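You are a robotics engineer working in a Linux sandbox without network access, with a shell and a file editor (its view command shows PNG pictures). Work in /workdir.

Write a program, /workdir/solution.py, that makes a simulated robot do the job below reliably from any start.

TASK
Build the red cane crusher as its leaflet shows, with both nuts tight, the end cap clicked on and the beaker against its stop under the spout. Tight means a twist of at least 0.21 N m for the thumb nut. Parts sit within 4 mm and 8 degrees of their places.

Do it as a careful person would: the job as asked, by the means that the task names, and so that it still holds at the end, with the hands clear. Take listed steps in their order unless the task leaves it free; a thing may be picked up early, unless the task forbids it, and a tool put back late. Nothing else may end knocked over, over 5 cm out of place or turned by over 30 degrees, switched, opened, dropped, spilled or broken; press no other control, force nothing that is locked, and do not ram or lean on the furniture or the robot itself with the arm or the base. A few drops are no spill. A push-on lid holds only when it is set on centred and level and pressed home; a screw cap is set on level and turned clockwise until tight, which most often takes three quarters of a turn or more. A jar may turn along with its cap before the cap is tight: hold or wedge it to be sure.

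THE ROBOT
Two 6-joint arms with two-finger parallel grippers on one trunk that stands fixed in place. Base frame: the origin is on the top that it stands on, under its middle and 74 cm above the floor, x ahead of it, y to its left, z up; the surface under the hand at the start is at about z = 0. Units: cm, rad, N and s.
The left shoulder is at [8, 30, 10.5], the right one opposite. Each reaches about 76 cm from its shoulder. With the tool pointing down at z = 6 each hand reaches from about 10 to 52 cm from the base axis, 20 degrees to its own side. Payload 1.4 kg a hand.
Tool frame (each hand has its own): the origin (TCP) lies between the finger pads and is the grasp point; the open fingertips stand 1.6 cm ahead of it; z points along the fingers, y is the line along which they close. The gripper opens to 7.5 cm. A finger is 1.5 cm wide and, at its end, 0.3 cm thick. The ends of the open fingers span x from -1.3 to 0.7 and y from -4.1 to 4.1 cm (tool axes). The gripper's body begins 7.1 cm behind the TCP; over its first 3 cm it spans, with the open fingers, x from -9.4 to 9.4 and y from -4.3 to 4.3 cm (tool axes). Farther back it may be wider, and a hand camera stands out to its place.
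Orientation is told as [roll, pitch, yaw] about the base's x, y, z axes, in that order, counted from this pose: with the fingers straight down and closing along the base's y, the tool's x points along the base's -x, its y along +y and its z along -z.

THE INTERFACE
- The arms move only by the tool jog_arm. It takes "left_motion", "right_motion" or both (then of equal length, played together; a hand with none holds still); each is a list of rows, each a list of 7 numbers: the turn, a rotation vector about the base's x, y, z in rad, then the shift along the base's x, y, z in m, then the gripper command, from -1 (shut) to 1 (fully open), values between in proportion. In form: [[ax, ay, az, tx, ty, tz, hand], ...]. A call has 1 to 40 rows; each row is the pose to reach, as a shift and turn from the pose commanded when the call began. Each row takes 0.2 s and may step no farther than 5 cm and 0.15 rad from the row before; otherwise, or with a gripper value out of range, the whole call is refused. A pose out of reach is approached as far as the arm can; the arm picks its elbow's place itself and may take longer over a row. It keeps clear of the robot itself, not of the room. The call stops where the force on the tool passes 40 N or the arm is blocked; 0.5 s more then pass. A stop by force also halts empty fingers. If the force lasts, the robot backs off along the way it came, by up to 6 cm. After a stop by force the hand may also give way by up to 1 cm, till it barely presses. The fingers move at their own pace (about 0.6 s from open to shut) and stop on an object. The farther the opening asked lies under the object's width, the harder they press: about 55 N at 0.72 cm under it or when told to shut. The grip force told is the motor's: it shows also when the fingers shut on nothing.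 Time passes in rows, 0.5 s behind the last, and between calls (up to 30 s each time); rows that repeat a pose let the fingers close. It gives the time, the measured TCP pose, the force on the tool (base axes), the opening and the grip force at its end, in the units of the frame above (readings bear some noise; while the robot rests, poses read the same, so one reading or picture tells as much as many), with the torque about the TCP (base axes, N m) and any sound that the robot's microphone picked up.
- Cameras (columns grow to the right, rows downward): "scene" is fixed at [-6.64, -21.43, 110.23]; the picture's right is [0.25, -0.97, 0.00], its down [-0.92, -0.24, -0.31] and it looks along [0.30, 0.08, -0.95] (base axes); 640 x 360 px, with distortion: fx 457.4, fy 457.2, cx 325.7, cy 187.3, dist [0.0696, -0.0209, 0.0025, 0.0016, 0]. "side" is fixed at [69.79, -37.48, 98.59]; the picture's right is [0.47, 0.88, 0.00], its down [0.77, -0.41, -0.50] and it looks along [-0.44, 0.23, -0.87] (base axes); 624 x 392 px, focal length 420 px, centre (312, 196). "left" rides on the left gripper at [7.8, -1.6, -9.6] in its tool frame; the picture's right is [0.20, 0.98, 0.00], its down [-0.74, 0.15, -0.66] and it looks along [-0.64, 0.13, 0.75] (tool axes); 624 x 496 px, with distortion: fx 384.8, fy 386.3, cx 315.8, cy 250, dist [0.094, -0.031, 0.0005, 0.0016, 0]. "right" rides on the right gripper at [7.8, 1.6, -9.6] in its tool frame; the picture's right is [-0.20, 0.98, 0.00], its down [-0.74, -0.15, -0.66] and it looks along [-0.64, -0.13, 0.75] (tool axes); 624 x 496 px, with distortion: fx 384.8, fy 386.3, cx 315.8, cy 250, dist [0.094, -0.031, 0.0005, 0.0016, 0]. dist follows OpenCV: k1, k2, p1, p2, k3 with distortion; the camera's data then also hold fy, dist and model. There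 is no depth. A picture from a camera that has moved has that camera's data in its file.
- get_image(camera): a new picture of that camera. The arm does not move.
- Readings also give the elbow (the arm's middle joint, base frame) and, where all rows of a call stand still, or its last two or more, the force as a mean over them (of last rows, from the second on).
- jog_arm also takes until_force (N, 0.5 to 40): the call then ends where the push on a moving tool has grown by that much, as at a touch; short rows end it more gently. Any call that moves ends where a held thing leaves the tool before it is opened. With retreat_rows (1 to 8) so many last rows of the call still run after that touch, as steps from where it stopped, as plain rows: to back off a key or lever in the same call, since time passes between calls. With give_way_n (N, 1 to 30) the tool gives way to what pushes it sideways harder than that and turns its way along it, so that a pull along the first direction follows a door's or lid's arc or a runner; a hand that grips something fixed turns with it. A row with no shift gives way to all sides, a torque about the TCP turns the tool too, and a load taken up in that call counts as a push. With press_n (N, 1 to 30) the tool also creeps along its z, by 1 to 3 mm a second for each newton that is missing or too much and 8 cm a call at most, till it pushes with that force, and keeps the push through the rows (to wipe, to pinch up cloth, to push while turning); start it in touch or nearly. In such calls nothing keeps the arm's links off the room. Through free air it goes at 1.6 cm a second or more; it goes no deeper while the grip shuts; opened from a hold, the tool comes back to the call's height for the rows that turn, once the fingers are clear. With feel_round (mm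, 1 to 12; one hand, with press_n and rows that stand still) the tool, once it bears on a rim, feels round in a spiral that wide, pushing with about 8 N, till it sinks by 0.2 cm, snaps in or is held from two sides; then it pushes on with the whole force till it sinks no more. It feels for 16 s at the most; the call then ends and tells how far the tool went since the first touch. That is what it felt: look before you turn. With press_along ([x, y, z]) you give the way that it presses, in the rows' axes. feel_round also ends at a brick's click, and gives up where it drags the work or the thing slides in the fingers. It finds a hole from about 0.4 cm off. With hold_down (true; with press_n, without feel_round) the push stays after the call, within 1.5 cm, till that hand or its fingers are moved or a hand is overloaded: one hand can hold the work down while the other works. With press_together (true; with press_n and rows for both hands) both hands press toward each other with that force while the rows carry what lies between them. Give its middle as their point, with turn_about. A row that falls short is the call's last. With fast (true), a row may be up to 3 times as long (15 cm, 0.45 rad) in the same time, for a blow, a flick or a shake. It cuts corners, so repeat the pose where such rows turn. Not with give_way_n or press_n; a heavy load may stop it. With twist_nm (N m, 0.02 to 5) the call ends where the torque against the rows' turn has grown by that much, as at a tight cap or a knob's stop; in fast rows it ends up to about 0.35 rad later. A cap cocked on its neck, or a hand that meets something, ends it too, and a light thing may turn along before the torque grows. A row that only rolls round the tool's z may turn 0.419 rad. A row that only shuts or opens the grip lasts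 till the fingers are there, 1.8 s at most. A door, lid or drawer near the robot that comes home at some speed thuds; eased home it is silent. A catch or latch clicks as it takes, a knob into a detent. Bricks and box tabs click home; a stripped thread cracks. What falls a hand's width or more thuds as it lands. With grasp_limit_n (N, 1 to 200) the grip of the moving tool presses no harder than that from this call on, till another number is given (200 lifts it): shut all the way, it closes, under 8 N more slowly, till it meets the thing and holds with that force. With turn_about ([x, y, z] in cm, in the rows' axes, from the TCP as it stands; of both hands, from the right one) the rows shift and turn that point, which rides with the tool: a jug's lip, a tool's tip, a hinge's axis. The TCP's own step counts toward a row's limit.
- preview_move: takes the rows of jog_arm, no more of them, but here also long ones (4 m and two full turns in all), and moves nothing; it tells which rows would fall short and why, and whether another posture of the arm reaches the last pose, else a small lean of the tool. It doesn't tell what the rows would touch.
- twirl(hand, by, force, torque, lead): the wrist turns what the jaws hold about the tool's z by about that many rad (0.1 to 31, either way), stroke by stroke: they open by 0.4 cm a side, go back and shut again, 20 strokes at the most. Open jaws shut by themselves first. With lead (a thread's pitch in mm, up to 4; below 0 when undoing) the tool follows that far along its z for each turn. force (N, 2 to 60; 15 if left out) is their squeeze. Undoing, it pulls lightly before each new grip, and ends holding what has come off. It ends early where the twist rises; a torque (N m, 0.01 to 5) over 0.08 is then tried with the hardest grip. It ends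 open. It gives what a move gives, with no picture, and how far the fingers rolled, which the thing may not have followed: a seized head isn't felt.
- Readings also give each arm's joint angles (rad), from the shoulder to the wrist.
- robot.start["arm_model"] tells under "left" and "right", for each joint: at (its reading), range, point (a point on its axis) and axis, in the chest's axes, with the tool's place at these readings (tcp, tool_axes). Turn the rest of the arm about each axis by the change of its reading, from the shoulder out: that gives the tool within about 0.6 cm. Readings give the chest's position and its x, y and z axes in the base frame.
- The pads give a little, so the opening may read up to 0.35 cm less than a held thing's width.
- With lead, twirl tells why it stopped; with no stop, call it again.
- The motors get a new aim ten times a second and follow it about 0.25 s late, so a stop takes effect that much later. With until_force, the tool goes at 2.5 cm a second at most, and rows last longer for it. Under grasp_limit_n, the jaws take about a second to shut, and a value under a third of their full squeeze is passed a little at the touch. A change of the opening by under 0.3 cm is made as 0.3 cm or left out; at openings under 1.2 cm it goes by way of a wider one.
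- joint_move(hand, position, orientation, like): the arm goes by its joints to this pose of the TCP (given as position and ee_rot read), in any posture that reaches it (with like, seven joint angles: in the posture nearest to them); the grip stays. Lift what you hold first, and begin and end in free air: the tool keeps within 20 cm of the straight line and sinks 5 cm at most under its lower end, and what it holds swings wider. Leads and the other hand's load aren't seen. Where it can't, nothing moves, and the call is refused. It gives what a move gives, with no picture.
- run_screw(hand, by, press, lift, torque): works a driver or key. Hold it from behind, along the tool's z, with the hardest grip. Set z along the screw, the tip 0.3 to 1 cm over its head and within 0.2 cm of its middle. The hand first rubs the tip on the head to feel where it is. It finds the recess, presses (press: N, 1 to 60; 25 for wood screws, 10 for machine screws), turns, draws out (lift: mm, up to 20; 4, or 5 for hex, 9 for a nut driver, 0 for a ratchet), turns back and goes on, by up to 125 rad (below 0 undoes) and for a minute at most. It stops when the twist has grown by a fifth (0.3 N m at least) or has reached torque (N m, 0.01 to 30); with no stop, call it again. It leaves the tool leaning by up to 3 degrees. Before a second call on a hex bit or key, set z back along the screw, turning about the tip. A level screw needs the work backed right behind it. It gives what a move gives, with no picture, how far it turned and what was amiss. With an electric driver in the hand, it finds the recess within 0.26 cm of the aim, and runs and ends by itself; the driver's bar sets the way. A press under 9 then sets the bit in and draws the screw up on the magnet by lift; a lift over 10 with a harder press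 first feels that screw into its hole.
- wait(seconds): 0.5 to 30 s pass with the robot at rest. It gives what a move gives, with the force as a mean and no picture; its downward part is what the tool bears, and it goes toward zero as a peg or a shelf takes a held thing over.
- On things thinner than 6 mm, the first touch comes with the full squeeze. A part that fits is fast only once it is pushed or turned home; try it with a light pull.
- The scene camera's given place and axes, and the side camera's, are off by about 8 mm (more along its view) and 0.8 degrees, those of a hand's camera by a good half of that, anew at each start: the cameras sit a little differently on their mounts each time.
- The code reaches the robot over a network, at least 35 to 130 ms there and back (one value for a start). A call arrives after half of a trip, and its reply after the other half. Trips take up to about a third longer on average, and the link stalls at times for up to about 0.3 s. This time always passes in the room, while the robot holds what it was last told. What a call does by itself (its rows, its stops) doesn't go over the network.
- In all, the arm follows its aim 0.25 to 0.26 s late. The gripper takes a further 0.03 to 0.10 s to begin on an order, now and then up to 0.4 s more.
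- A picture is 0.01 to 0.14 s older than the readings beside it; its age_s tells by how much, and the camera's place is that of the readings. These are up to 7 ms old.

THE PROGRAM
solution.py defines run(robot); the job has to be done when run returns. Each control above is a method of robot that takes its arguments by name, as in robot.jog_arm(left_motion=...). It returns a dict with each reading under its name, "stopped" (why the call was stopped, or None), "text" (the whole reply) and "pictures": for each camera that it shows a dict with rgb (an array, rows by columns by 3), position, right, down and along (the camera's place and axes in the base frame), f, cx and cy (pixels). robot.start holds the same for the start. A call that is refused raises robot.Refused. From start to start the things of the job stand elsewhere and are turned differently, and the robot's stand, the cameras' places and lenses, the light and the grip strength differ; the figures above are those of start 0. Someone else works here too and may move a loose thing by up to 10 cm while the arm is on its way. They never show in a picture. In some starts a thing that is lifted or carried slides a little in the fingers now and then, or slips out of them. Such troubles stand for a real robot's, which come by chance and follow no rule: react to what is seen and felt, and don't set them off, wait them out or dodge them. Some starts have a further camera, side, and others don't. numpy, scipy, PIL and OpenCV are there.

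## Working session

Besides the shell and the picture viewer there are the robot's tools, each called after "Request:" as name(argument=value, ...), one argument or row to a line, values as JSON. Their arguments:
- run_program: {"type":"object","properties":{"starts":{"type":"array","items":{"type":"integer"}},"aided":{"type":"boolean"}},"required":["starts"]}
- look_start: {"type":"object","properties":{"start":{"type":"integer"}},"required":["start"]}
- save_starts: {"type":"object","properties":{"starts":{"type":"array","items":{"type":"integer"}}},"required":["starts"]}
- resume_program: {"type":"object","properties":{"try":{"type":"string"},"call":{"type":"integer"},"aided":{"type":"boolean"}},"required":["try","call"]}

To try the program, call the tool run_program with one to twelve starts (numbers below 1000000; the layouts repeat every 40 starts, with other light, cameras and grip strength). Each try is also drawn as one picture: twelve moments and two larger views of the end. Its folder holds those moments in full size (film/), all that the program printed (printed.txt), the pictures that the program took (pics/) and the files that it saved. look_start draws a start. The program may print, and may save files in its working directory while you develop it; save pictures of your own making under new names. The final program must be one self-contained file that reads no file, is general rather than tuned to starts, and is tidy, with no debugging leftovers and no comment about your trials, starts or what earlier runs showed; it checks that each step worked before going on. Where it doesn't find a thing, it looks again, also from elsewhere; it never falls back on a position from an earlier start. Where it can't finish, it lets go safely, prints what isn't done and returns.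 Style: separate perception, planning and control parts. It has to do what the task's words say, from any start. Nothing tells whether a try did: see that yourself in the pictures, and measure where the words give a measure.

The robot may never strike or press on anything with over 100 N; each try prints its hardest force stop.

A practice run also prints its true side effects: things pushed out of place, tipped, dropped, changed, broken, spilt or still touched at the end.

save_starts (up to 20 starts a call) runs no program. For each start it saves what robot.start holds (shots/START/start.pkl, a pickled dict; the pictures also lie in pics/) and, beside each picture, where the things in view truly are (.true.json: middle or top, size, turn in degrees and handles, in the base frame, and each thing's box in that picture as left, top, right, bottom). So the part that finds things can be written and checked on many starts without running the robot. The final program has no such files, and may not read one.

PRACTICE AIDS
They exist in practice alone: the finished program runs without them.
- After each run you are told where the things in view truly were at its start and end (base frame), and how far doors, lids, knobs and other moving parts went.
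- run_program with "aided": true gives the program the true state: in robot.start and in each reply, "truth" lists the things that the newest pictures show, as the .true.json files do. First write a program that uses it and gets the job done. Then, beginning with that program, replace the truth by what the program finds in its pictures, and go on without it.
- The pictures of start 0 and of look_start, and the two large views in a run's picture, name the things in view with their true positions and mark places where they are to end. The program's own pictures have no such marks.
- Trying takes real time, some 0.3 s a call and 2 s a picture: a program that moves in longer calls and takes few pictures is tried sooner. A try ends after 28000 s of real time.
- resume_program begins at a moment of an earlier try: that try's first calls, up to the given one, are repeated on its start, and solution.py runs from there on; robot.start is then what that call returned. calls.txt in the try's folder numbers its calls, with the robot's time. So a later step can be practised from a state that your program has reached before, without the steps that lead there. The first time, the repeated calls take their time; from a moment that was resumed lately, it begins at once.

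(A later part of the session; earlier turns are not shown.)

View /workdir/tmp/a.png

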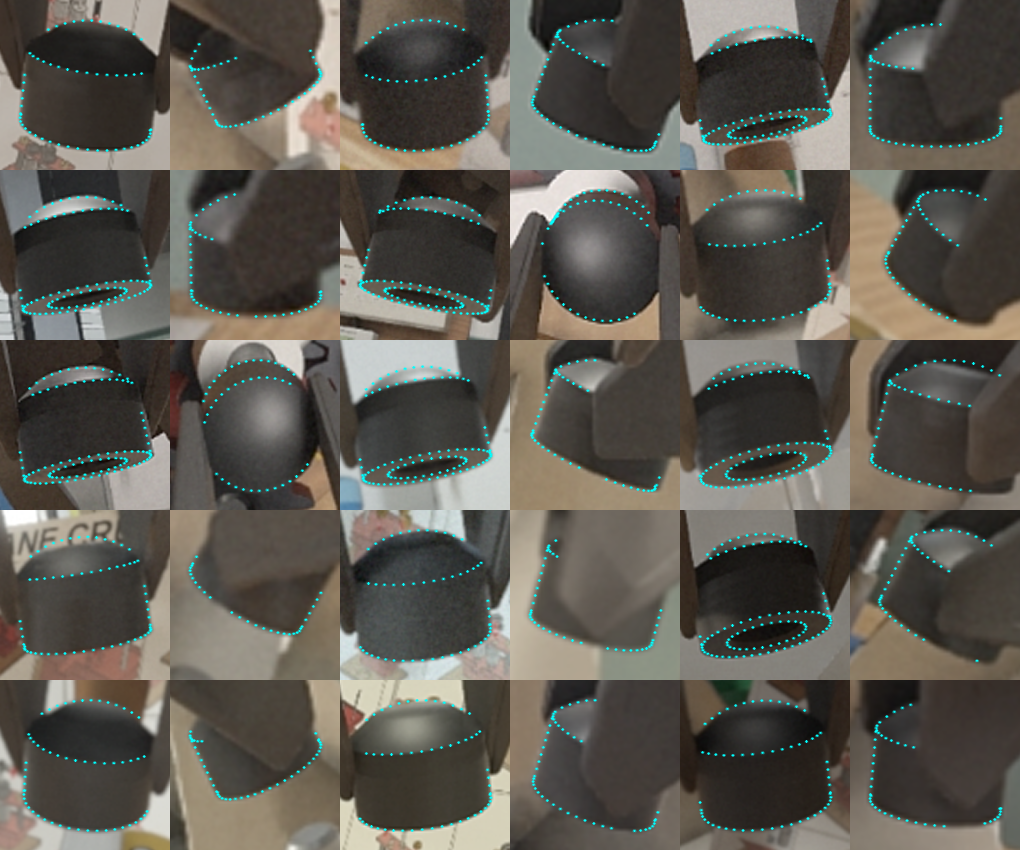

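```bash
cd /workdir && cat > tmp/ed3.py <<'E'
exec(open('/workdir/dev/sub.py').read())
sub('c_shape','Domed([tube(1.2, 0, 1.25)], [tube(1.2, 0, 1.6)], [(0, 0, 0, 0.66, -1)], 0.0, 1.65, 1.25)','Domed([tube(1.19, 0, 1.3)], [tube(1.2, 0, 1.8)], [(0, 0, 0, 0.71, -1)], 0.24, 1.58, 1.3)')
between('k_work','    def press(self):','class Screwing','''    def press(self):
        """Pushes the part home, harder and harder, till it snaps, the arm is at its limit or the fingers slip."""
        drive, hand = self.drive, self.hand
        for force in range(6, 52, 3):
            before = self.offset()[0]
            drive.push[hand] = -force * self.out
            stopped = drive.play(hand, [self.posture(0.0)] * 3)
            log("press", force, *self.offset(), drive.readings[hand + "_ft_force"], drive.sounds)
            if {"snap", "click"} & {*drive.sounds}:
                return
            if stopped or self.offset()[0] < before - 0.8 or norm(self.offset()[1]) > 0.6 + 0.03 * force:
                break
        raise Trouble(f"the {self.seat.kind.name} does not snap on")


''')
sub('k_work','''            if seat.kind is CAP:
                self.press()''','''            if seat.kind is CAP and not self.snapped():
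                self.press()''')
sub('k_work','''            if {"snap", "click"} & {*drive.sounds}:
                return
            if stopped''','''            if self.snapped():
                return
            if stopped''')
sub('k_work','''    def press(self):''','''    def snapped(self):
        return bool({"snap", "click"} & {*self.drive.sounds})

    def press(self):''')
sub('k_work','''                self.drive.push[self.hand] = np.zeros(3)
                self.drive.reach(self.hand, shifted(self.seated, (seat.gates[0] + 0.8) * self.out), 3.5)''','''                self.drive.push[self.hand] = np.zeros(3)
                self.drive.reach(self.hand, shifted(self.seated, (seat.gates[0] + 0.8) * self.out), 3.5)''')
sub('l_build','''    def complete(self, seat):
        self.fill(seat)''','''    def complete(self, seat):
        if seat.kind is CAP and not self.scene.fitted(CRANK_SEAT):
            self.complete(CRANK_SEAT)
        self.fill(seat)''')
sub('l_build','''            if self.leg.drag is not None:''','''            if part.kind is not seat.kind:
                self.put_aside(hand)
            elif self.leg.drag is not None:''')
sub('l_build','self.recover()','self.recover(seat)')
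sub('l_build','def recover(self):','def recover(self, seat):')
sub('l_build','''                self.withdraw(hand)
            self.check_base()
''','''                self.withdraw(hand)
            self.check_base()
            if seat.kind is CAP and self.scene.fitted(CRANK_SEAT) and not self.scene.fitted(seat):
                self.confirm(self.scene.fitted(CRANK_SEAT))
''')
sub('l_build','''scene, crank = self.scene, next(part for part in self.scene.parts if part.kind is CRANK)''','''scene, crank = self.scene, self.scene.fitted(CRANK_SEAT)''')
sub('c_shape','''SEATS = ([Seat(BUSH''','''CRANK_SEAT = _on_shaft(CRANK, ROLL_SEATS[0], 19.9, droop=3.7 * DEG)
SEATS = ([Seat(BUSH''')
sub('c_shape','''[_on_shaft(CRANK, ROLL_SEATS[0], 19.9, droop=3.7 * DEG), _on_shaft(CAP''','''[CRANK_SEAT, _on_shaft(CAP''')
sub('/workdir/dev/fake.py','def find_in_hand(part,picture,mount): part.frame.parent=picture.frame;','def find_in_hand(part,pictures,mount,screens=()): part.frame.parent=pictures[0].frame;')
E
python3 tmp/ed3.py; for r in 55 43 41; do echo == $r; grep -h "^  ! .*reach" runs/029_start$r/log.txt | sed -e "s/.*jog_arm//;s/approached as far as the arm can//;s/  */ /g" | cut -c1-230 | head -7; done; ./lg.sh 029_start55 3 4 "^measure|^ v0|^  v0|^  !" 130 | head -48
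```

```text
== 55
 [('right hand out of reach, ', "row 1 (row 1: the arm would meet the robot's body; short by 1.1 cm and 0.017 rad)")]
 [('right hand out of reach, ', "row 1 (row 1: the arm would meet the robot's body; short by 1.2 cm and 0.035 rad)")]
 [('right hand out of reach, ', "row 1 (row 1: the arm would meet the robot's body; short by 1.1 cm and 0.035 rad)")]
 [('right hand out of reach, ', "row 1 (row 1: the arm would meet the robot's body; short by 1.2 cm and 0.035 rad)")]
 [('right hand out of reach, ', "row 1 (row 1: the arm would meet the robot's body; short by 1.0 cm and 0.035 rad)")]
 [('right hand out of reach, ', "row 1 (row 1: the arm would meet the robot's body; short by 1.1 cm and 0.035 rad)")]
 [('right hand out of reach, ', "row 1 (row 1: the arm would meet the robot's body; short by 1.1 cm and 0.035 rad)")]
== 43
 [('left hand out of reach, ', 'row 14 (row 14: the arm would meet the other arm; short by 0.7 cm and 0.017 rad)')]
 [('left hand out of reach, ', 'row 2 (row 2: the arm would meet the other arm; short by 1.0 cm and 0.0 rad)')]
 [('left hand out of reach, ', 'row 13 (row 13: the arm would meet the other arm; short by 0.4 cm and 0.0 rad)')]
 [('left hand out of reach, ', 'row 2 (row 2: the arm would meet the other arm; short by 0.3 cm and 0.0 rad)')]
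 [('left hand out of reach, ', 'row 13 (row 13: the arm would meet the other arm; short by 0.9 cm and 0.0 rad)')]
 [('left hand out of reach, ', 'row 2 (row 2: the arm would meet the other arm; short by 0.9 cm and 0.0 rad)')]
 [('left hand out of reach, ', 'row 1 (row 1: the arm would meet the other arm; short by 0.6 cm and 0.0 rad)')]
== 41
 [('left hand out of reach, ', "row 8 (row 8: the arm would meet the robot's body; short by 0.4 cm and 0.0 rad)")]
 [('left hand out of reach, ', "row 7 (row 7: the arm would meet the robot's body; short by 0.8 cm and 0.0 rad)")]
 [('left hand out of reach, ', "row 10 (row 10: the arm would meet the robot's body; short by 0.7 cm and 0.017 rad)")]
 [('right hand out of reach, ', 'row 6 (row 6: the arm would meet the other arm; short by 0.8 cm and 0.0 rad)')]
 [('right hand out of reach, ', 'row 2 (row 2: the arm would meet the other arm; short by 0.7 cm and 0.0 rad)')]
 [('right hand out of reach, ', 'row 11 (row 11: the arm would meet the other arm; short by 0.7 cm and 0.017 rad)')]
LEG 3 long roll left [50.32 24.38 2.18] 120.0 (0, 0, 12.0) True None 31.94
sighted long roll [-0.02 -0.04 -0.24] 0.71
sighted long roll [-0.03 0.1 -0.02] 0.68
at grasp [0.07 -0.19 -0.]
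closed long roll 0.0 50.6
hold 0.58 [0.09 -14.55 0.21 1.15 0. 2.77]
put [0.05 -0.97 0.59]
plan long roll 0.6 2.3
LEG 3 long roll right [14. -20.16 2.19] 67.5 (0, 0, 5.0) False None 2.85
sighted long roll [0.74 -0.75 -0.24] 0.3
TROUBLE the long roll is not where it was
inspect [14. -20.16 1.2] 3 3 long roll 564.0 1.54
ok long roll [14.28 -21.63 2.14] 564 1.54 91
plan long roll 2.0 2.4
LEG 3 long roll right [14.28 -21.63 2.14] 75.0 (0, 0, 6.4) False None 4.39
sighted long roll [-0.23 0.01 0.08] 0.79
sighted long roll [0.05 -0.02 0.02] 0.8
at grasp [-0. 0.09 0.06]
closed long roll -0.06 52.4
TROUBLE the right arm stopped on its way (right hand out of reach, approached as far as the arm can)
hold 0.77 [-0. -0.25 0.01 0.01 0.02 0.03]
TROUBLE the right arm stopped on its way (right hand out of reach, approached as far as the arm can)
hold 0.77 [-0.03 0.23 0.11 0.02 0.03 -0.05]
TROUBLE the right arm stopped on its way (right hand out of reach, approached as far as the arm can)
hold 0.76 [-0.01 0.08 0.02 0.01 0. -0.02]
TROUBLE the right arm stopped on its way (right hand out of reach, approached as far as the arm can)
hold 0.76 [-0.01 0.07 0.01 0.01 0.01 -0.01]
TROUBLE the right arm stopped on its way (right hand out of reach, approached as far as the arm can)
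hold 0.8 [-0. -0.04 0. -0. -0. 0.01]
TROUBLE the right arm stopped on its way (right hand out of reach, approached as far as the arm can)
hold 0.77 [0.01 -0.02 -0.03 0. -0. 0.]
TROUBLE the right arm stopped on its way (right hand out of reach, approached as far as the arm can)
hold 0.77 [-0. 0.01 0.01 0. 0. -0.]
TROUBLE the right arm stopped on its way (right hand out of reach, approached as far as the arm can)
hold 0.77 [0. -0. -0.02 0. -0. -0.01]
TROUBLE the right arm stopped on its way (right hand out of reach, approached as far as the arm can)
hold 0.76 [-0. 0.02 0.01 0. -0. 0.]
TROUBLE the right arm stopped on its way (right hand out of reach, approached as far as the arm can)
hold 0.77 [0.01 -0.1 -0.05 -0.01 -0.01 0.03]
TROUBLE the right arm stopped on its way (right hand out of reach, approached as far as the arm can)
hold 0.76 [0. -0.02 -0. 0. 0. -0.01]
TROUBLE the right arm stopped on its way (right hand out of reach, approached as far as the arm can)
hold 0.77 [-0. 0.02 0.02 0. -0. -0.]
TROUBLE the right arm stopped on its way (right hand out of reach, approached as far as the arm can)
hold 0.77 [0. -0.04 -0.01 -0. -0. 0.01]
TROUBLE the right arm stopped on its way (right hand out of reach, approached as far as the arm can)
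== checkpoint 288 end t=641 cpu=207
hold 0.77 [0. -0.01 -0. 0. 0. -0.]
```

```bash
cd /workdir && cat src/b_arm.py src/h_path.py
```

```text
# ======================================================================================================================
# The robot's build
# ======================================================================================================================

SIDE = {"left": 1, "right": -1}
OTHER = {"left": "right", "right": "left"}
JOINT_LOW = np.array([-2.2, -1.3, 0.5, -1.52, 0.3, -2.04])
JOINT_HIGH = np.array([2.0, 2.0, 3.0, 1.52, 2.84, 2.04])
LINK_STEPS = np.array([[2, 0, 0], [0, 0, 26.41], [-6, 0, 24.5], [0, 0, 7.4], [0, 0, 0], [4.4, 0, 16.63]])
LINK_MASSES = ((1, (0, 0, 13), 1.5), (2, (-3, 0, 12), 1.0), (3, (0, 0, 3.7), 0.45), (5, (0, 0, 6), 1.15))
TOOL_DOWN = np.diag([-1.0, 1.0, -1.0])
FULL_OPENING = 7.5
FINGER_TIP = 1.62
FINGER_EDGE = 0.8
# The finger, level by level along the tool's z: z, x of its slanted side, thickness.
FINGER = np.array([[-7.0, -9.3, 2.4], [-5.4, -9.3, 2.3], [-4.8, -7.5, 2.1], [-4.0, -5.8, 1.85], [-3.0, -4.5, 1.5],
                   [-1.0, -2.6, 0.75], [0.0, -1.7, 0.55], [FINGER_TIP, -0.35, 0.22]])
FOOT_PLATES = [block((2.3, 9.7), (20 * side, 40 * side), (-1, 0.4)) for side in (1, -1)]
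TRUNK = FOOT_PLATES + [tube(4.2, -1, 8, at=(6, 30)), tube(4.2, -1, 8, at=(6, -30)), tube(5.3, -1, 8.5),
                       rod((1, 0, 7), (-15, 0, 53), 2.2), tube(10, 52, 74, at=(-12, 0)),
                       block((-8, 4.5), (-23, 23), (-1, 12))]


class Arm:
    """An arm's kinematics. Its values tell how it differs from its drawing: the offsets of its joints' readings, the
    joints' sag per N m, and the steps of the camera's mount and of the arm's foot."""
    EXPECTED = np.r_[np.zeros(6), np.array([0, 0.08, 0.1, 0.3, 1.0, 0.5]) * DEG, np.zeros(12)]
    SPREAD = np.r_[np.array([0.3, 1.2, 1.2, 3, 2, 2, 0.01, 0.06, 0.06, 0.2, 0.4, 0.3, 0.6, 0.6, 0.6]) * DEG,
                   [0.4] * 3, np.array([0.4, 1.0, 0.3]) * DEG, 1.5, 0.5, 0.5]

    def __init__(self, hand):
        self.hand, self.side, self.values = hand, SIDE[hand], self.EXPECTED.copy()
        self.axes = np.array([-self.side * Z, Y, Y, Y, -self.side * X, -self.side * Z])
        self.failed_in = []

    def foot(self):
        return nudged(pose((6.0, 30.0 * self.side, 10.5)), self.values[18:])

    def mount(self):
        """The camera's pose in the tool frame."""
        along = unit([-0.643, 0.1332 * self.side, 0.7543])
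        right = unit(np.cross(along, Z))
        return nudged(pose((7.83, -1.62 * self.side, -9.65), np.c_[right, np.cross(along, right), along]),
                      self.values[12:18])

    def frames(self, q):
        """The frames of the six links, each at its joint, and of the tool: shape (..., 7, 4, 4)."""
        turns = rot((np.asarray(q) - [0, 0, 0, 0, np.pi / 2, 0])[..., None] * self.axes)
        foot = self.foot()
        frames, axes, origin = [], foot[:3, :3], foot[:3, 3]
        for j in range(6):
            axes = axes @ turns[..., j, :, :]
            frames.append(pose(origin, axes))
            origin = origin + axes @ LINK_STEPS[j]
        return np.stack(frames + [pose(origin, axes)], -3)

    def tool(self, q):
        return self.frames(q)[..., 6, :, :]

    def jacobian(self, q, point):
        """Turn (rows 0 to 2) and shift (rows 3 to 5) of a point that rides on the tool, for each joint."""
        frames = self.frames(q)[..., :6, :, :]
        axes = (frames[..., :3, :3] @ self.axes[..., None])[..., 0]
        return np.swapaxes(np.concatenate([axes, np.cross(axes, point[..., None, :] - frames[..., :3, 3])], -1), -1, -2)

    def torques(self, q, load=0.0):
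        """The torque (N m) about each joint of the arm's weight and of a load (kg) in its fingers."""
        frames = self.frames(q)
        axes = (frames[..., :6, :3, :3] @ self.axes[..., None])[..., 0]
        torques = np.zeros(np.shape(q))
        for link, middle, mass in LINK_MASSES + ((6, (0, 0, 0), load),):
            arms = carry(frames[..., link, :, :], middle)[..., None, :] - frames[..., :6, :3, 3]
            torques += dot(np.cross(arms, -0.0981 * mass * Z), axes) * (np.arange(6) <= link)
        return torques

    def joints_for(self, t):
        """The joints that give tool poses, elbow up; NaN where out of reach."""
        t = inverse(self.foot()) @ t
        x, z = t[..., :3, 0], t[..., :3, 2]
        wrist = t[..., :3, 3] - LINK_STEPS[5, 0] * x - LINK_STEPS[5, 2] * z
        azimuth = np.arctan2(wrist[..., 1], wrist[..., 0])
        out, across = heading(azimuth), heading(azimuth + np.pi / 2)
        link = unit(z - dot(z, across)[..., None] * across)
        fourth = wrist - LINK_STEPS[3, 2] * link
        radius, height = dot(fourth, out) - LINK_STEPS[0, 0], fourth[..., 2]
        upper, fore = norm(LINK_STEPS[1:3])
        cosine = (radius ** 2 + height ** 2 - upper ** 2 - fore ** 2) / (2 * upper * fore)
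        bend = np.arccos(np.where(np.abs(cosine) < 1, cosine, np.nan))
        q2 = np.arctan2(radius, height) - np.arctan2(fore * np.sin(bend), upper + fore * np.cos(bend))
        q3 = bend + np.arctan2(-LINK_STEPS[2, 0], LINK_STEPS[2, 2])
        q4 = wrap(np.arctan2(dot(link, out), link[..., 2]) - q2 - q3)
        q5 = np.arccos(np.clip(-self.side * dot(z, across), -1, 1))
        unrolled = np.cross(across, link)
        q6 = -self.side * np.arctan2(dot(np.cross(unrolled, x), z), dot(unrolled, x))
        return np.stack([-self.side * azimuth, q2, q3, q4, q5, q6], -1)

    def true_joints(self, read, load=0.0):
        return read + self.values[:6] + self.values[6:12] * self.torques(read, load)

    def read_joints(self, true, load=0.0):
        guess = true - self.values[:6]
        return guess + true - self.true_joints(guess, load)

    def room(self, q):
        """How far true postures are from the joints' ends and from the stretched elbow and wrist."""
        read = q - self.values[:6]
        return np.nan_to_num(np.minimum(read - JOINT_LOW, JOINT_HIGH - read).min(-1), nan=-1.0)

    def camera(self, read):
        """The camera's pose for read joints, and its step for a change of each of the values."""
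        true, foot = self.true_joints(read), self.foot()
        tool = self.tool(true)
        camera = tool @ self.mount()
        rates, by_foot = self.jacobian(true, camera[:3, 3]), np.eye(6)
        by_foot[3:, :3] = -skew(camera[:3, 3] - foot[:3, 3])
        return camera, np.c_[rates, rates * self.torques(read), np.kron(np.eye(2), tool[:3, :3]), by_foot]

    def balls(self, q, riding):
        """Middles and radii of balls that fill the arm, with the balls that ride on the tool first."""
        frames = self.frames(q)
        groups = [(6, riding)] + [(link, LINK_BALLS[link]) for link in (3, 2, 1)]
        return (np.concatenate([carry(frames[..., link, :, :], balls[:, :3]) for link, balls in groups], -2),
                np.concatenate([balls[:, 3] for _, balls in groups]))


def _finger_balls():
    balls, z = [], FINGER_TIP - 0.11
    while z > -6.5:
        back, thickness = (np.interp(z, FINGER[:, 0], FINGER[:, k]) for k in (1, 2))
        radius, pitch = thickness / 2, max(0.4, thickness * 0.75)
        first, last = back + 1.2 * radius, FINGER_EDGE - radius
        balls += [(x, radius, z, radius) for x in np.linspace(first, last, int(np.ceil((last - first) / pitch)) + 1)]
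        z -= pitch
    return np.array(balls)


def _row_of_balls(a, b, radius, count):
    return np.c_[np.linspace(a, b, count), np.full(count, radius)]


FINGER_BALLS = _finger_balls()
PALM_BALLS = np.c_[lattice(np.linspace(-8.2, -0.4, 5), np.linspace(-3.2, 3.2, 4), [-7.2]), np.full(20, 1.4)]
LINK_BALLS = {1: np.r_[_row_of_balls((0, 0, 0), (0, 0, 22), 3.6, 6), [[0, 0, 26.4, 4.8]]],
              2: np.r_[[[-5.5, 0, 3, 4.6]], _row_of_balls((-6, 0, 8), (-6, 0, 20), 3.4, 4), [[-6, 0, 24.5, 4.6]]],
              3: np.array([[-5.5, 0, 7.0, 3.5], [-8.0, 0, 7.4, 3.5]])}


def hand_balls(hand, opening):
    """Balls (x, y, z, radius) that fill the fingers, the gripper's body and the camera, in the tool frame."""
    finger = FINGER_BALLS + [0, opening / 2, 0, 0]
    across = -SIDE[hand] * 1.8
    return np.r_[finger, finger * [1, -1, 1, 1], PALM_BALLS, _row_of_balls((-4.4, 0, -10), (-4.4, 0, -17), 3.3, 4),
                 [[-8, 0, -9.3, 1.7]], _row_of_balls((0, 0.2 * across, -12), (7, across, -11), 0.9, 6),
                 [[9.0, across, -10.7, 2.0]]]


# ======================================================================================================================
# Planning
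# ======================================================================================================================

class Space:
    """What one arm, with the balls that ride on its tool, has to keep clear of."""

    def __init__(self, arm, riding, solids, other_arm=(np.full((1, 3), 999.0), np.ones(1)), floor=0.0):
        self.arm, self.riding, self.other_arm, self.floor = arm, riding, other_arm, floor
        solids = list(solids) + TRUNK
        self.at, self.half = np.array([s.at for s in solids]), np.array([s.half for s in solids])
        self.round = np.array([s.round for s in solids])
        self.is_trunk = np.arange(len(solids)) >= len(solids) - len(TRUNK)
        cells = np.unique(np.floor(riding[:, :3] / 7 + 0.5), axis=0, return_inverse=True)[1].ravel()
        ends = len(riding) + np.cumsum([0] + [len(LINK_BALLS[link]) for link in (3, 2, 1)])
        self.groups = [np.flatnonzero(cells == k) for k in range(cells.max() + 1)]
        self.groups += [np.arange(a, b) for a, b in zip(ends, ends[1:])]

    def _distances(self, points, which):
        p = np.abs((points - self.at[which, None, :3, 3]) @ self.at[which, :3, :3])
        is_round = self.round[which, None]
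        d = np.stack([np.where(is_round, np.hypot(p[..., 0], p[..., 1]), p[..., 0]),
                      np.where(is_round, -99, p[..., 1]), p[..., 2]], -1) - self.half[which, None]
        return norm(np.maximum(d, 0)) + np.minimum(d.max(-1), 0)

    def clearance(self, q, enough=4.0, slope=0.0):
        """The least gap in each posture, told up to `enough`. The robot's own parts count as larger than they are.
        With a slope, gaps count the less the farther from the fingertips they lie."""
        q = np.atleast_2d(q)
        gap = np.full(len(q), -9.0)
        valid = self.arm.room(q) > 0
        if valid.any():
            gap[valid] = np.concatenate([self._gaps(part, enough, slope)
                                         for part in np.array_split(q[valid], valid.sum() // 300 + 1)])
        return gap

    def _gaps(self, q, enough, slope):
        points, radii = self.arm.balls(q, self.riding)
        far = np.r_[norm(self.riding[:, :3]), np.full(len(radii) - len(self.riding), 30.0)]
        radii = radii + slope * np.maximum(far - 2.5, 0)
        wrist, upper = self.groups[-3], self.groups[-1]
        hand = np.arange(wrist[-1] + 1)
        gap = np.minimum(enough, (points[:, hand, 2] - radii[hand]).min(1) - self.floor)
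        for group in self.groups:
            middles = points[:, group].mean(1)
            reach = (norm(points[0, group] - middles[0]) + radii[group]).max()
            pad = 1.2 * (self.is_trunk & self.round)
            near = self._distances(middles, slice(None)) - pad[:, None] < reach + gap
            which, posture = np.nonzero(near & ~(self.is_trunk & (group is upper))[:, None])
            found = self._distances(points[posture[:, None], group], which) - radii[group]
            np.minimum.at(gap, posture, found.min(1) - pad[which])
        large = np.flatnonzero(radii > 0.45)
        for mine, (others, sizes), pad in ((large[large <= wrist[-1]], (points[:, upper], radii[upper]), 1.0),
                                           (large, self.other_arm, 2.8)):
            apart = (dot(points[:, mine], points[:, mine])[..., None] + dot(others, others)[..., None, :]
                     - 2 * points[:, mine] @ np.swapaxes(others, -1, -2))
            gap = np.minimum(gap, (np.sqrt(np.maximum(apart, 0)) - radii[mine, None] - sizes).min((1, 2)) - pad)
        ahead = dot(points[:, wrist].mean(1) - self.arm.foot()[:3, 3], heading(-self.arm.side * q[:, 0]))
        return np.where(ahead > 11.5, gap, -9.0)

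    def line_is_free(self, a, b, margin):
        sweep = np.abs(b - a) @ [50, 45, 40, 24, 17, 13]
        share = np.linspace(0, 1, int(sweep / 2.5) + 2)[:, None]
        return all(self.clearance(a + (b - a) * part, margin + 0.1).min() >= margin
                   for part in (share[len(share) // 8::4], share) if len(part))

    def way_out(self, q, wanted, rng):
        """Postures that lead from a tight place to one with a `wanted` gap, in short moves that come no nearer."""
        way, gap = [q], self.clearance(q)[0]
        for _ in range(5):
            if gap >= wanted:
                break
            tool = self.arm.tool(way[-1])
            plain = unit([Z, Z - tool[:3, 2], -tool[:3, 2]])
            shifts = unit(np.r_[plain, plain, plain, plain[rng.integers(3, size=51)] + rng.normal(0, 0.7, (51, 3))])
            shifts *= np.r_[np.repeat((2.0, 4.5, 7.5), 3), rng.uniform(1, 7, 51)][:, None]
            turns = rng.normal(0, 0.07, (60, 3)) * (np.arange(60) >= 30)[:, None]
            ends = self.arm.joints_for(nudged(tool, np.c_[turns, shifts]))
            ends = ends[self.arm.room(ends) > 0.02]
            along = way[-1] + (ends - way[-1]) * np.array([0.07, 0.2, 0.35, 0.5, 0.65, 0.8, 1])[:, None, None]
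            gaps = self.clearance(along.reshape(-1, 6), wanted + 0.3).reshape(7, -1)
            merit = gaps.mean(0) + gaps[-1] - 2 * travel_between(ends, way[-1])
            usable = np.flatnonzero((gaps.min(0) > min(gap - 0.03, 0.8 * gap)) & (gaps[-1] > gap + 0.1))
            if len(usable):
                best = usable[(merit + 3 * np.minimum(gaps.min(0) - gap, 0))[usable].argmax()]
                way, gap = way + [ends[best]], gaps[-1, best]
        return way

    def path(self, start, goal, rng):
        """Postures from start to goal between which the joints may go straight."""
        ends = self.clearance(np.array([start, goal])).min()
        for margin in (2.2, 1.3, 0.6):
            least = min(margin, ends - 0.1)
            if least < margin and margin > 1.5 and ends > 1.4:
                continue
            if self.line_is_free(start, goal, least):
                return [start, goal]
            way = self._grow(start, goal, least, rng)
            if way:
                return self._shorten(way, least, rng)
        raise Trouble(f"no free way for the {self.arm.hand} arm")

    def low_way(self, start, goal, rng, count=700):
        """Postures from start to goal that keep a load low for as much of the way as they can, or None."""
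        margin = min(1.8, self.clearance([start, goal]).min() - 0.1)
        ends, shares = self.arm.tool(np.array([start, goal]))[:, :3, 3], rng.random((count, 1))
        tools = self.arm.tool(start + (goal - start) * np.clip(shares + rng.normal(0, 0.2, (count, 1)), 0, 1))
        tools[:, :3, 3] = ends[0] + (ends[1] - ends[0]) * shares + rng.normal(0, 4, (count, 3))
        tools[:, 2, 3] = ends[:, 2].min() + (np.ptp(ends[:, 2]) + 8) * rng.random(count) ** 2
        q = self.arm.joints_for(tools)
        q = np.r_[[start, goal], q[self.clearance(q, margin + 1) > margin + 0.5][:160]]
        heights = np.maximum(self.arm.tool((q + q[:, None]) / 2)[..., 2, 3] - ends[:, 2].min(), 0) + 2
        risks = (travel_between(q, q[:, None]) ** 1.25 + 0.12) * heights
        is_free = functools.cache(lambda a, b: self.line_is_free(q[a], q[b], margin))
        for _ in range(200):
            onward, way = dijkstra(risks, indices=1, return_predecessors=True)[1], [0]
            while way[-1] != 1 and onward[way[-1]] >= 0:
                way.append(onward[way[-1]])
            blocked = [edge for edge in zip(way, way[1:]) if not is_free(*edge)]
            if not blocked:
                return list(q[way]) if way[-1] == 1 else None
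            for edge in blocked:
                risks[edge] = risks[edge[::-1]] = 0
        return None

    def _grow(self, start, goal, margin, rng):
        weights = np.array([2.0, 2.0, 1.7, 1.0, 0.7, 0.4])
        trees = [([start], [-1]), ([goal], [-1])]
        for _ in range(12):
            samples = start + (goal - start) * rng.uniform(-0.1, 1.1, (40, 1)) + rng.normal(0, 0.3, (40, 6))
            samples[:, 1:4] -= rng.uniform(0, 1, (40, 1)) * [0.3, 0.45, 0.0]
            for sample in samples[self.clearance(samples) > margin + 0.5][:14]:
                joined = []
                for nodes, parents in trees:
                    for k in np.argsort(norm((np.array(nodes) - sample) * weights))[:2]:
                        if self.line_is_free(nodes[k], sample, margin):
                            nodes.append(sample)
                            parents.append(k)
                            joined.append(len(nodes) - 1)
                            break
                if len(joined) == 2:
                    halves = [[], []]
                    for half, (nodes, parents), k in zip(halves, trees, joined):
                        while k >= 0:
                            half.append(nodes[k])
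                            k = parents[k]
                    return halves[0][::-1] + halves[1][1:]
        return None

    def _shorten(self, way, margin, rng):
        k = 1
        while k < len(way) - 1:
            if self.line_is_free(way[k - 1], way[k + 1], margin):
                del way[k]
                continue
            middle = (way[k - 1] + way[k + 1]) / 2
            for share in (0.6, 0.3):
                tried = way[k] + share * (middle - way[k])
                if all(self.line_is_free(tried, way[k + d], margin) for d in (-1, 1)):
                    way[k] = tried
                    break
            k += 1
        return way


def travel_between(a, b):
    return norm((a - b) * [2.0, 2.0, 1.7, 1.0, 0.7, 0.5])


def view_postures(space, points, distances, rng, count):
    """Free postures, drawn at random, in which the arm's camera looks at one of the points past the fingers."""
    arm, many = space.arm, 60 * count
    turns = rng.uniform([-np.pi, -1.5, -0.5], [np.pi, 0.8, 0.5], (many, 3))
    axes = rot_about(Z, turns[:, 0]) @ rot_about(Y, turns[:, 1]) @ rot_about(X, turns[:, 2]) @ TOOL_DOWN
    rays = unit(rng.uniform([-0.2, -0.36, 1], [0.2, -0.1, 1], (many, 3))) @ arm.mount()[:3, :3].T
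    sights = rays * rng.uniform(*distances, (many, 1)) + arm.mount()[:3, 3]
    q = arm.joints_for(pose(points[rng.integers(len(points), size=many)] - (axes @ sights[..., None])[..., 0], axes))
    q = q[arm.room(q) > 0.07][:6 * count]
    return q[space.clearance(q) > 2.3][:count]


def imagined(space, lens, posture, other_arm):
    """The picture, but for its pixels, that an arm's camera would take in a posture."""
    arm = space.arm
    balls = arm.balls(posture, space.riding), other_arm
    return Picture(lens, arm.hand, posture, Frame(arm.tool(posture) @ arm.mount(), None), balls)


def plan_views(space, lens, points, count, distances, rng, screens, earlier, tries):
    """Postures from which the arm's camera sees the points well, each from another side than the views before it.
    `earlier` are pictures that were taken already."""
    q = view_postures(space, points, distances, rng, tries)

    def sighting(picture):
        rays = picture.eye() - points
        seen = picture.shows(points, 25, 0.4)
        seen[seen] = unhidden(points[seen], picture.eye(), screens)
        steep = np.clip(unit(rays)[:, 2] / 0.6, 0.15, 1)
        return seen * steep * np.minimum(1, 1.3 * distances[0] / norm(rays)) ** 1.5, unit(rays)

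    if not len(q):
        return []
    quality, rays = (np.array(column) for column in zip(*[sighting(imagined(space, lens, posture, space.other_arm))
                                                         for posture in q]))
    known, chosen = np.zeros_like(quality), []
    taken = [sighting(picture) for picture in earlier]
    for _ in range(count):
        for good, ray in taken:
            known += good * (0.7 + 3 * np.exp((dot(rays, ray) - 1) / 0.08))
        merit = (quality / (1 + known) ** 1.5).mean(1)
        if merit.max() <= 0:
            break
        chosen.append(q[merit.argmax()])
        taken = [(quality[merit.argmax()], rays[merit.argmax()])]
    return chosen


def in_short_order(start, postures):
    ordered, left = [start], list(postures)
    while left:
        ordered.append(left.pop(int(np.argmin(travel_between(np.array(left), ordered[-1])))))
    return ordered[1:]
```

```bash
cd /workdir; grep -n "^2[3-9][0-9] " runs/029_start55/calls.txt | sed -n '1,14p' | tr '\n' ';'; cat mk.sh; cat tmp/e5.py; grep -l preview_move tmp/*.py dev/*.py; cat runs/02[5-9]_start*/log.txt | grep "^  ! " | grep -o "the arm would [a-z ']*\|joint[a-z ]*" | sort | uniq -c; grep -c "would meet" runs/02[7-9]_start*/log.txt | grep -v ":0" | tr '\n' ' '
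```

```text
230:230 550.6 s jog_arm;231:231 554.6 s jog_arm;232:232 554.6 s get_image;233:233 558.2 s jog_arm;234:234 558.2 s get_image;235:235 562.2 s jog_arm;236:236 562.3 s get_image;237:237 565.9 s jog_arm;238:238 566.0 s get_image;239:239 569.0 s jog_arm;240:240 569.0 s get_image;241:241 576.0 s jog_arm;242:242 576.1 s get_image;243:243 587.3 s jog_arm;#!/bin/bash
# mk.sh FILE : dev build; the sources, the dev driver and FILE in one file
cd /workdir
(echo "import os;os.environ['OMP_NUM_THREADS']='1';os.environ['OPENBLAS_NUM_THREADS']='1'"; cat src/*.py; echo; cat dev/devrun.py; echo "log=devlog;cv2.setNumThreads(1);np.set_printoptions(precision=2,suppress=True,linewidth=200)"; cat $1) > solution.py
python3 -m py_compile solution.py
def run(robot): full(robot)
     36 the arm would meet the other arm
     47 the arm would meet the robot's body
runs/027_start0/log.txt:2 runs/027_start12/log.txt:14 runs/027_start29/log.txt:1 runs/027_start31/log.txt:6 runs/028_start0/log.txt:2 runs/028_start18/log.txt:1 runs/028_start31/log.txt:6 runs/029_start41/log.txt:6 runs/029_start43/log.txt:9 runs/029_start55/log.txt:29 runs/029_start73/log.txt:1 
```

```bash
cd /workdir && cat > tmp/e9.py <<'E'
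def run(robot):
    import re
    D=Driver(robot);A=D.drawn;rng=np.random.default_rng(int(abs(robot.start['left_position'][0])*1000));out=[]
    home={h:D.read(h) for h in HANDS}
    def rows(h,q):
        r=step_between(A[h].tool(home[h]),A[h].tool(q));return np.c_[r[:,:3],r[:,3:]/100,np.ones(len(r))].tolist()
    def sample(h,n):
        q=rng.uniform(JOINT_LOW+.03,JOINT_HIGH-.03,(n,6));t=A[h].tool(q)
        return q[(t[:,2,3]>1)&(t[:,2,3]<45)&(t[:,0,3]>-3)&(t[:,2,2]<.5)&(norm(A[h].joints_for(t)-q)<1e-3)]
    def ask(Q):
        try: r=robot.preview_move(**{h+'_motion':rows(h,q) for h,q in Q.items()})
        except robot.Refused as e: return 'refused '+str(e)
        return r['text']
    t0=time.time()
    for k in range(1000):
        if time.time()-t0>420: break
        h=HANDS[k%2];o=OTHER[h];pair=k%4>1
        if pair:
            so=Space(A[o],hand_balls(o,7.5),[],A[h].balls(PARK,hand_balls(h,7.5)));c=sample(o,300);t=A[o].tool(c)[:,:3,3];c=c[(np.abs(t[:,1])<22)&(t[:,0]>12)&(t[:,0]<48)&(t[:,2]<35)];c=c[so.clearance(c,5)>4]
            if not len(c): continue
            qo=c[0];other=A[o].balls(qo,hand_balls(o,7.5))
        else: qo=home[o];other=A[o].balls(qo,hand_balls(o,7.5))
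        s=Space(A[h],hand_balls(h,7.5),[],other,floor=-9);alone=Space(A[h],hand_balls(h,7.5),[],floor=-9)
        c=sample(h,600);g=s.clearance(c,5);ga=alone.clearance(c,5);c=c[(g<-1.5)&(g>-6)&((ga>4) if pair else (ga<-1.5))]
        if not len(c): continue
        goal=c[0];near=goal+rng.normal(0,.22,(200,6));near=near[(s.clearance(near,6)>5)&(A[h].room(near)>.05)]
        if not len(near): continue
        near=near[travel_between(near,goal).argmin()]
        try: way=np.array(s.path(home[h] if not pair else PARK,near,rng))
        except Trouble: continue
        def along(way,n):
            d=np.r_[0,np.cumsum(travel_between(way[1:],way[:-1])+1e-6)];u=np.linspace(0,d[-1],n+1)[1:];return np.stack([np.interp(u,d,way[:,j]) for j in range(6)],1)
        if pair: Q={h:np.r_[along(np.array([home[h],PARK]),4),[PARK]*5,along(way,11),np.linspace(near,goal,21)[1:]],o:np.r_[[home[o]]*4,np.linspace(home[o],qo,6)[1:],[qo]*31]}
        else: Q={h:np.r_[along(way,15),np.linspace(near,goal,26)[1:]]}
        text=ask(Q);out.append((h,Q,home,text))
        if len(out)<5: print(pair,text[:420].replace('\n','|'))
    pickle.dump(out,open('guard.pkl','wb'));print(len(out))
E
./mk.sh tmp/e9.py
```

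```text
(no output)
```

Request:
run_program(
  starts=[22],
  aided=true,
)

```text
start 22: the program ran to its end; ended at 163 s after 814 calls; force stops 0; side effects: none; picture: runs/030_start22/film.png
truly, at the start (base frame, cm): crusher base middle [25.9, 28.5, 9.3], turned 82.0 degrees; juice beaker middle [23.4, 50.6, 3.6], turned -3.0 degrees; brass bush middle [17.6, 48.3, 2.1], turned 168.0 degrees; brass bush middle [21.1, 59.0, 2.1], turned 21.0 degrees; brass bush middle [8.3, 64.2, 0.9], turned -157.0 degrees; brass bush middle [29.1, 53.9, 2.1], turned 179.0 degrees; brass bush middle [22.0, 66.1, 2.1], turned 27.0 degrees; brass bush middle [21.6, 73.0, 2.1], turned -50.0 degrees; long roll middle [34.7, 58.9, 8.6], turned -95.0 degrees; short roll middle [31.5, 66.5, 6.9], turned -38.0 degrees; short roll middle [15.6, 57.6, 6.9], turned 98.0 degrees; spacer sleeve middle [28.5, -7.7, 5.4], turned -90.0 degrees; spacer sleeve middle [28.5, -13.5, 5.4], turned -90.0 degrees; top plate middle [36.0, -2.5, 2.6], turned -90.0 degrees; gear middle [22.0, 7.0, 2.2], turned -90.0 degrees; gear middle [22.0, -1.5, 2.2], turned -90.0 degrees
truly, at the end (base frame, cm): crusher base middle [25.9, 28.5, 9.3], turned 82.0 degrees; juice beaker middle [23.4, 50.6, 3.6], turned -3.0 degrees; brass bush middle [17.6, 48.3, 2.1], turned 168.0 degrees; brass bush middle [21.1, 59.0, 2.1], turned 21.0 degrees; brass bush middle [8.3, 64.2, 0.9], turned -157.0 degrees; brass bush middle [29.1, 53.9, 2.1], turned 179.0 degrees; brass bush middle [22.0, 66.1, 2.1], turned 27.0 degrees; brass bush middle [21.6, 73.0, 2.1], turned -50.0 degrees; long roll middle [34.7, 58.9, 8.6], turned -95.0 degrees; short roll middle [31.5, 66.5, 6.9],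 turned -38.0 degrees; short roll middle [15.6, 57.6, 6.9], turned 98.0 degrees; spacer sleeve middle [28.5, -7.7, 5.4], turned -90.0 degrees; spacer sleeve middle [28.5, -13.5, 5.4], turned -90.0 degrees; top plate middle [36.0, -2.5, 2.6], turned -90.0 degrees; gear middle [22.0, 7.0, 2.2], turned -90.0 degrees; gear middle [22.0, -1.5, 2.2], turned -90.0 degrees
False left hand would fall short: row 36, 37, 38, 39, 40 (row 36: the arm would meet the robot's body; short by 0.3 cm and 0.017 rad; no clear posture reaches the last pose from here; it does with the tool turned by [0.087, 0.07, -0.506] rad about the base axes)
True left hand would fall short: row 38, 39, 40 (row 38: the arm would meet the other arm; short by 1.0 cm and 0.017 rad; no clear posture reaches the last pose from here; it does with the tool turned by [-0.262, -0.017, 0.017] rad about the base axes)
False right hand would fall short: row 14, 15, 16, 17, 18, 19, 20, 21, 22, 23, 24, 25, 26, 27, 28, 29, 30, 31, 32, 33, 34, 35, 36, 37, 38, 39, 40 (row 14: joint 4 at its end (1 is at the shoulder); short by 3.7 cm and 5.428 rad; no clear posture reaches the last pose from here; it does with the tool turned by [-0.087, 0.454, 0.227] rad about the base axes)
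True every row is in reach
814
```

```bash
cd /workdir && cat > tmp/g1.py <<'E'
exec(open('dev/lib.py').read())
import re,collections
G=pickle.load(open('runs/030_start22/guard.pkl','rb'));A=NOM
print(collections.Counter(re.sub(r'\d+','N',(re.findall(r'\(row \d+: ([^;(]*)',t) or [t[:30]])[0]) for _,_,_,t in G))
hit=[];free=[]
for h,Q,home,t in G:
    o=OTHER[h];q=Q[h];qo=Q.get(o,np.tile(home[o],(40,1)))
    m=re.findall(r'(\w+) hand would fall short: row ([\d, ]+) \(row (\d+): ([^;]*); short by ([\d.]+) cm and ([\d.]+)',t)
    if t.startswith('refused'): continue
    first=min([int(x[2]) for x in m]+[41])
    free+=[(h,q[k],qo[k]) for k in range(max(first-4,10),first-1)]
    for who,_,k,why,cm,rad in m:
        k=int(k)-1
        if k+1==first and 'meet' in why and k>0 and float(rad)<.3:
            a,b=(q,qo) if who==h else (qo,q)
            hit.append((who,a[k],b[k],'body' in why,float(cm),a[k-1],b[k-1]))
pickle.dump((hit,free),open('tmp/guard.pkl','wb'));print(len(hit),len(free))
names=['plateL','plateR','footL','footR','midfoot','mast','head','bar']
def parts(h):
    r=hand_balls(h,7.5);n=len(FINGER_BALLS)*2
    return r,['finger']*n+['palm']*20+['motor']*4+['knob']+['stalk']*6+['cam']+['j5']*2+['fore']*len(LINK_BALLS[2])+['upper']*len(LINK_BALLS[1])
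def table(h,q,qo):
    r,nm=parts(h);P,R=A[h].balls(q,r);nm=np.array(nm);out={}
    for s,n in zip(TRUNK,names):
        d=s.distance(P)-R
        for g in set(nm)-{'upper'}: out[g,n[:-1] if n[-1] in 'LR' else n]=min(out.get((g,n[:-1] if n[-1] in 'LR' else n),99),d[nm==g].min())
    D=norm(P[:,None]-P)-R[:,None]-R
    for g in set(nm)-{'upper','fore'}: out[g,'upper']=D[nm==g][:,nm=='upper'].min()
    r2,nm2=parts(OTHER[h]);P2,R2=A[OTHER[h]].balls(qo,r2);nm2=np.array(nm2);D=norm(P[:,None]-P2)-R[:,None]-R2
    two={(g,k):D[nm==g][:,nm2==k].min() for g in set(nm) for k in set(nm2)}
    return out,two
if __name__=='__main__':
  for body in (True,False):
    res=collections.defaultdict(list)
    for h,q,qo,b,cm,qb,qob in hit:
        if b==body and cm<2.5:
            t=table(h,q,qo)[0 if body else 1];k=min(t,key=t.get);res[tuple(map(str,k if body else sorted(k)))].append(t[k])
    for k,v in sorted(res.items(),key=lambda kv:-len(kv[1])): print(k,len(v),np.percentile(v,[0,25,50,75,100]).round(1))
E
python3 tmp/g1.py
```

```text
Counter({"the arm would meet the robot's body": 290, 'every row is in reach': 244, 'the arm would meet the other arm': 224, 'joint N at its end ': 33, 'the arm is stretched': 14, "the arm can't take that pose from this posture": 9})
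499 2391
('cam', 'upper') 53 [-1.3 -0.4 -0.1  0.2  1.8]
('finger', 'bar') 41 [-5.4 -3.4 -2.2 -1.4  1.4]
('finger', 'upper') 39 [0.6 1.1 1.3 1.6 3. ]
('finger', 'plate') 32 [-1.7 -0.2  0.7  2.1  4.1]
('finger', 'foot') 20 [-1.3 -0.4  0.4  0.6  1.9]
('cam', 'foot') 15 [-1.7 -1.3 -0.2  0.7  2.8]
('cam', 'bar') 14 [-3.9 -2.7 -1.8 -1.1  0.7]
('finger', 'mast') 13 [-0.9 -0.7 -0.6 -0.5 -0.3]
('cam', 'mast') 12 [-2.  -1.7 -1.5 -1.2 -0.3]
('cam', 'plate') 8 [-2.2 -1.1  0.8  1.3  4.4]
('motor', 'mast') 7 [-1.4 -1.1 -1.  -0.8 -0.7]
('fore', 'mast') 4 [-0.6 -0.6 -0.5 -0.4 -0.3]
('fore', 'bar') 3 [-2.4 -2.4 -2.4 -1.7 -1. ]
('finger', 'midfoot') 3 [-1.4 -1.2 -1.  -0.7 -0.3]
('motor', 'bar') 3 [-2.9 -2.4 -1.8  0.3  2.4]
('palm', 'upper') 3 [1.3 1.4 1.5 2.  2.6]
('palm', 'bar') 3 [-4.2 -3.6 -2.9 -2.  -1.1]
('cam', 'midfoot') 2 [-2.6 -2.6 -2.6 -2.6 -2.6]
('fore', 'midfoot') 2 [-1.7 -1.6 -1.5 -1.4 -1.3]
('j5', 'bar') 2 [-3.3 -3.1 -2.9 -2.6 -2.4]
('j5', 'mast') 2 [-1.4 -1.3 -1.2 -1.2 -1.1]
('palm', 'foot') 2 [0.8 0.9 1.  1.1 1.2]
('palm', 'mast') 2 [-0.7 -0.7 -0.7 -0.6 -0.6]
('stalk', 'upper') 1 [1. 1. 1. 1. 1.]
('motor', 'upper') 1 [1.1 1.1 1.1 1.1 1.1]
('motor', 'midfoot') 1 [-2.8 -2.8 -2.8 -2.8 -2.8]
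('finger', 'fore') 71 [-0.9 -0.   0.4  1.1  4.2]
('finger', 'j5') 43 [-2.3 -0.8 -0.3  0.1  1.3]
('finger', 'motor') 24 [-3.5 -1.5 -0.4 -0.1  0.6]
('finger', 'upper') 10 [-0.3  0.3  0.9  1.3  2.1]
('cam', 'fore') 9 [-1.2 -0.8 -0.5  1.   1.4]
('fore', 'j5') 8 [-1.2 -0.6 -0.   0.6  3.1]
('cam', 'j5') 8 [-2.6 -1.2 -1.  -0.9 -0.6]
('finger', 'palm') 7 [-1.7 -1.4 -1.3 -0.7 -0.3]
('j5', 'motor') 5 [-1.  -0.8 -0.1  0.4  1.2]
('fore', 'palm') 3 [0.1 0.8 1.4 1.8 2.1]
('finger', 'finger') 3 [-1.4 -1.3 -1.3 -0.7 -0.2]
('finger', 'stalk') 3 [-1.6 -1.5 -1.5 -0.9 -0.4]
('j5', 'upper') 2 [-0.7 -0.3  0.   0.4  0.8]
('j5', 'j5') 2 [-0.8 -0.6 -0.5 -0.4 -0.3]
('fore', 'motor') 2 [-0.2 -0.1 -0.1 -0.1 -0.1]
('cam', 'finger') 2 [-2.1 -2.  -1.9 -1.8 -1.7]
('cam', 'motor') 1 [-2.6 -2.6 -2.6 -2.6 -2.6]
('j5', 'palm') 1 [-1.1 -1.1 -1.1 -1.1 -1.1]
('fore', 'upper') 1 [1.1 1.1 1.1 1.1 1.1]
('palm', 'palm') 1 [-2.1 -2.1 -2.1 -2.1 -2.1]
('cam', 'upper') 1 [1.1 1.1 1.1 1.1 1.1]
('motor', 'upper') 1 [-1.1 -1.1 -1.1 -1.1 -1.1]
('cam', 'palm') 1 [-1.7 -1.7 -1.7 -1.7 -1.7]
('j5', 'stalk') 1 [-0.4 -0.4 -0.4 -0.4 -0.4]
```

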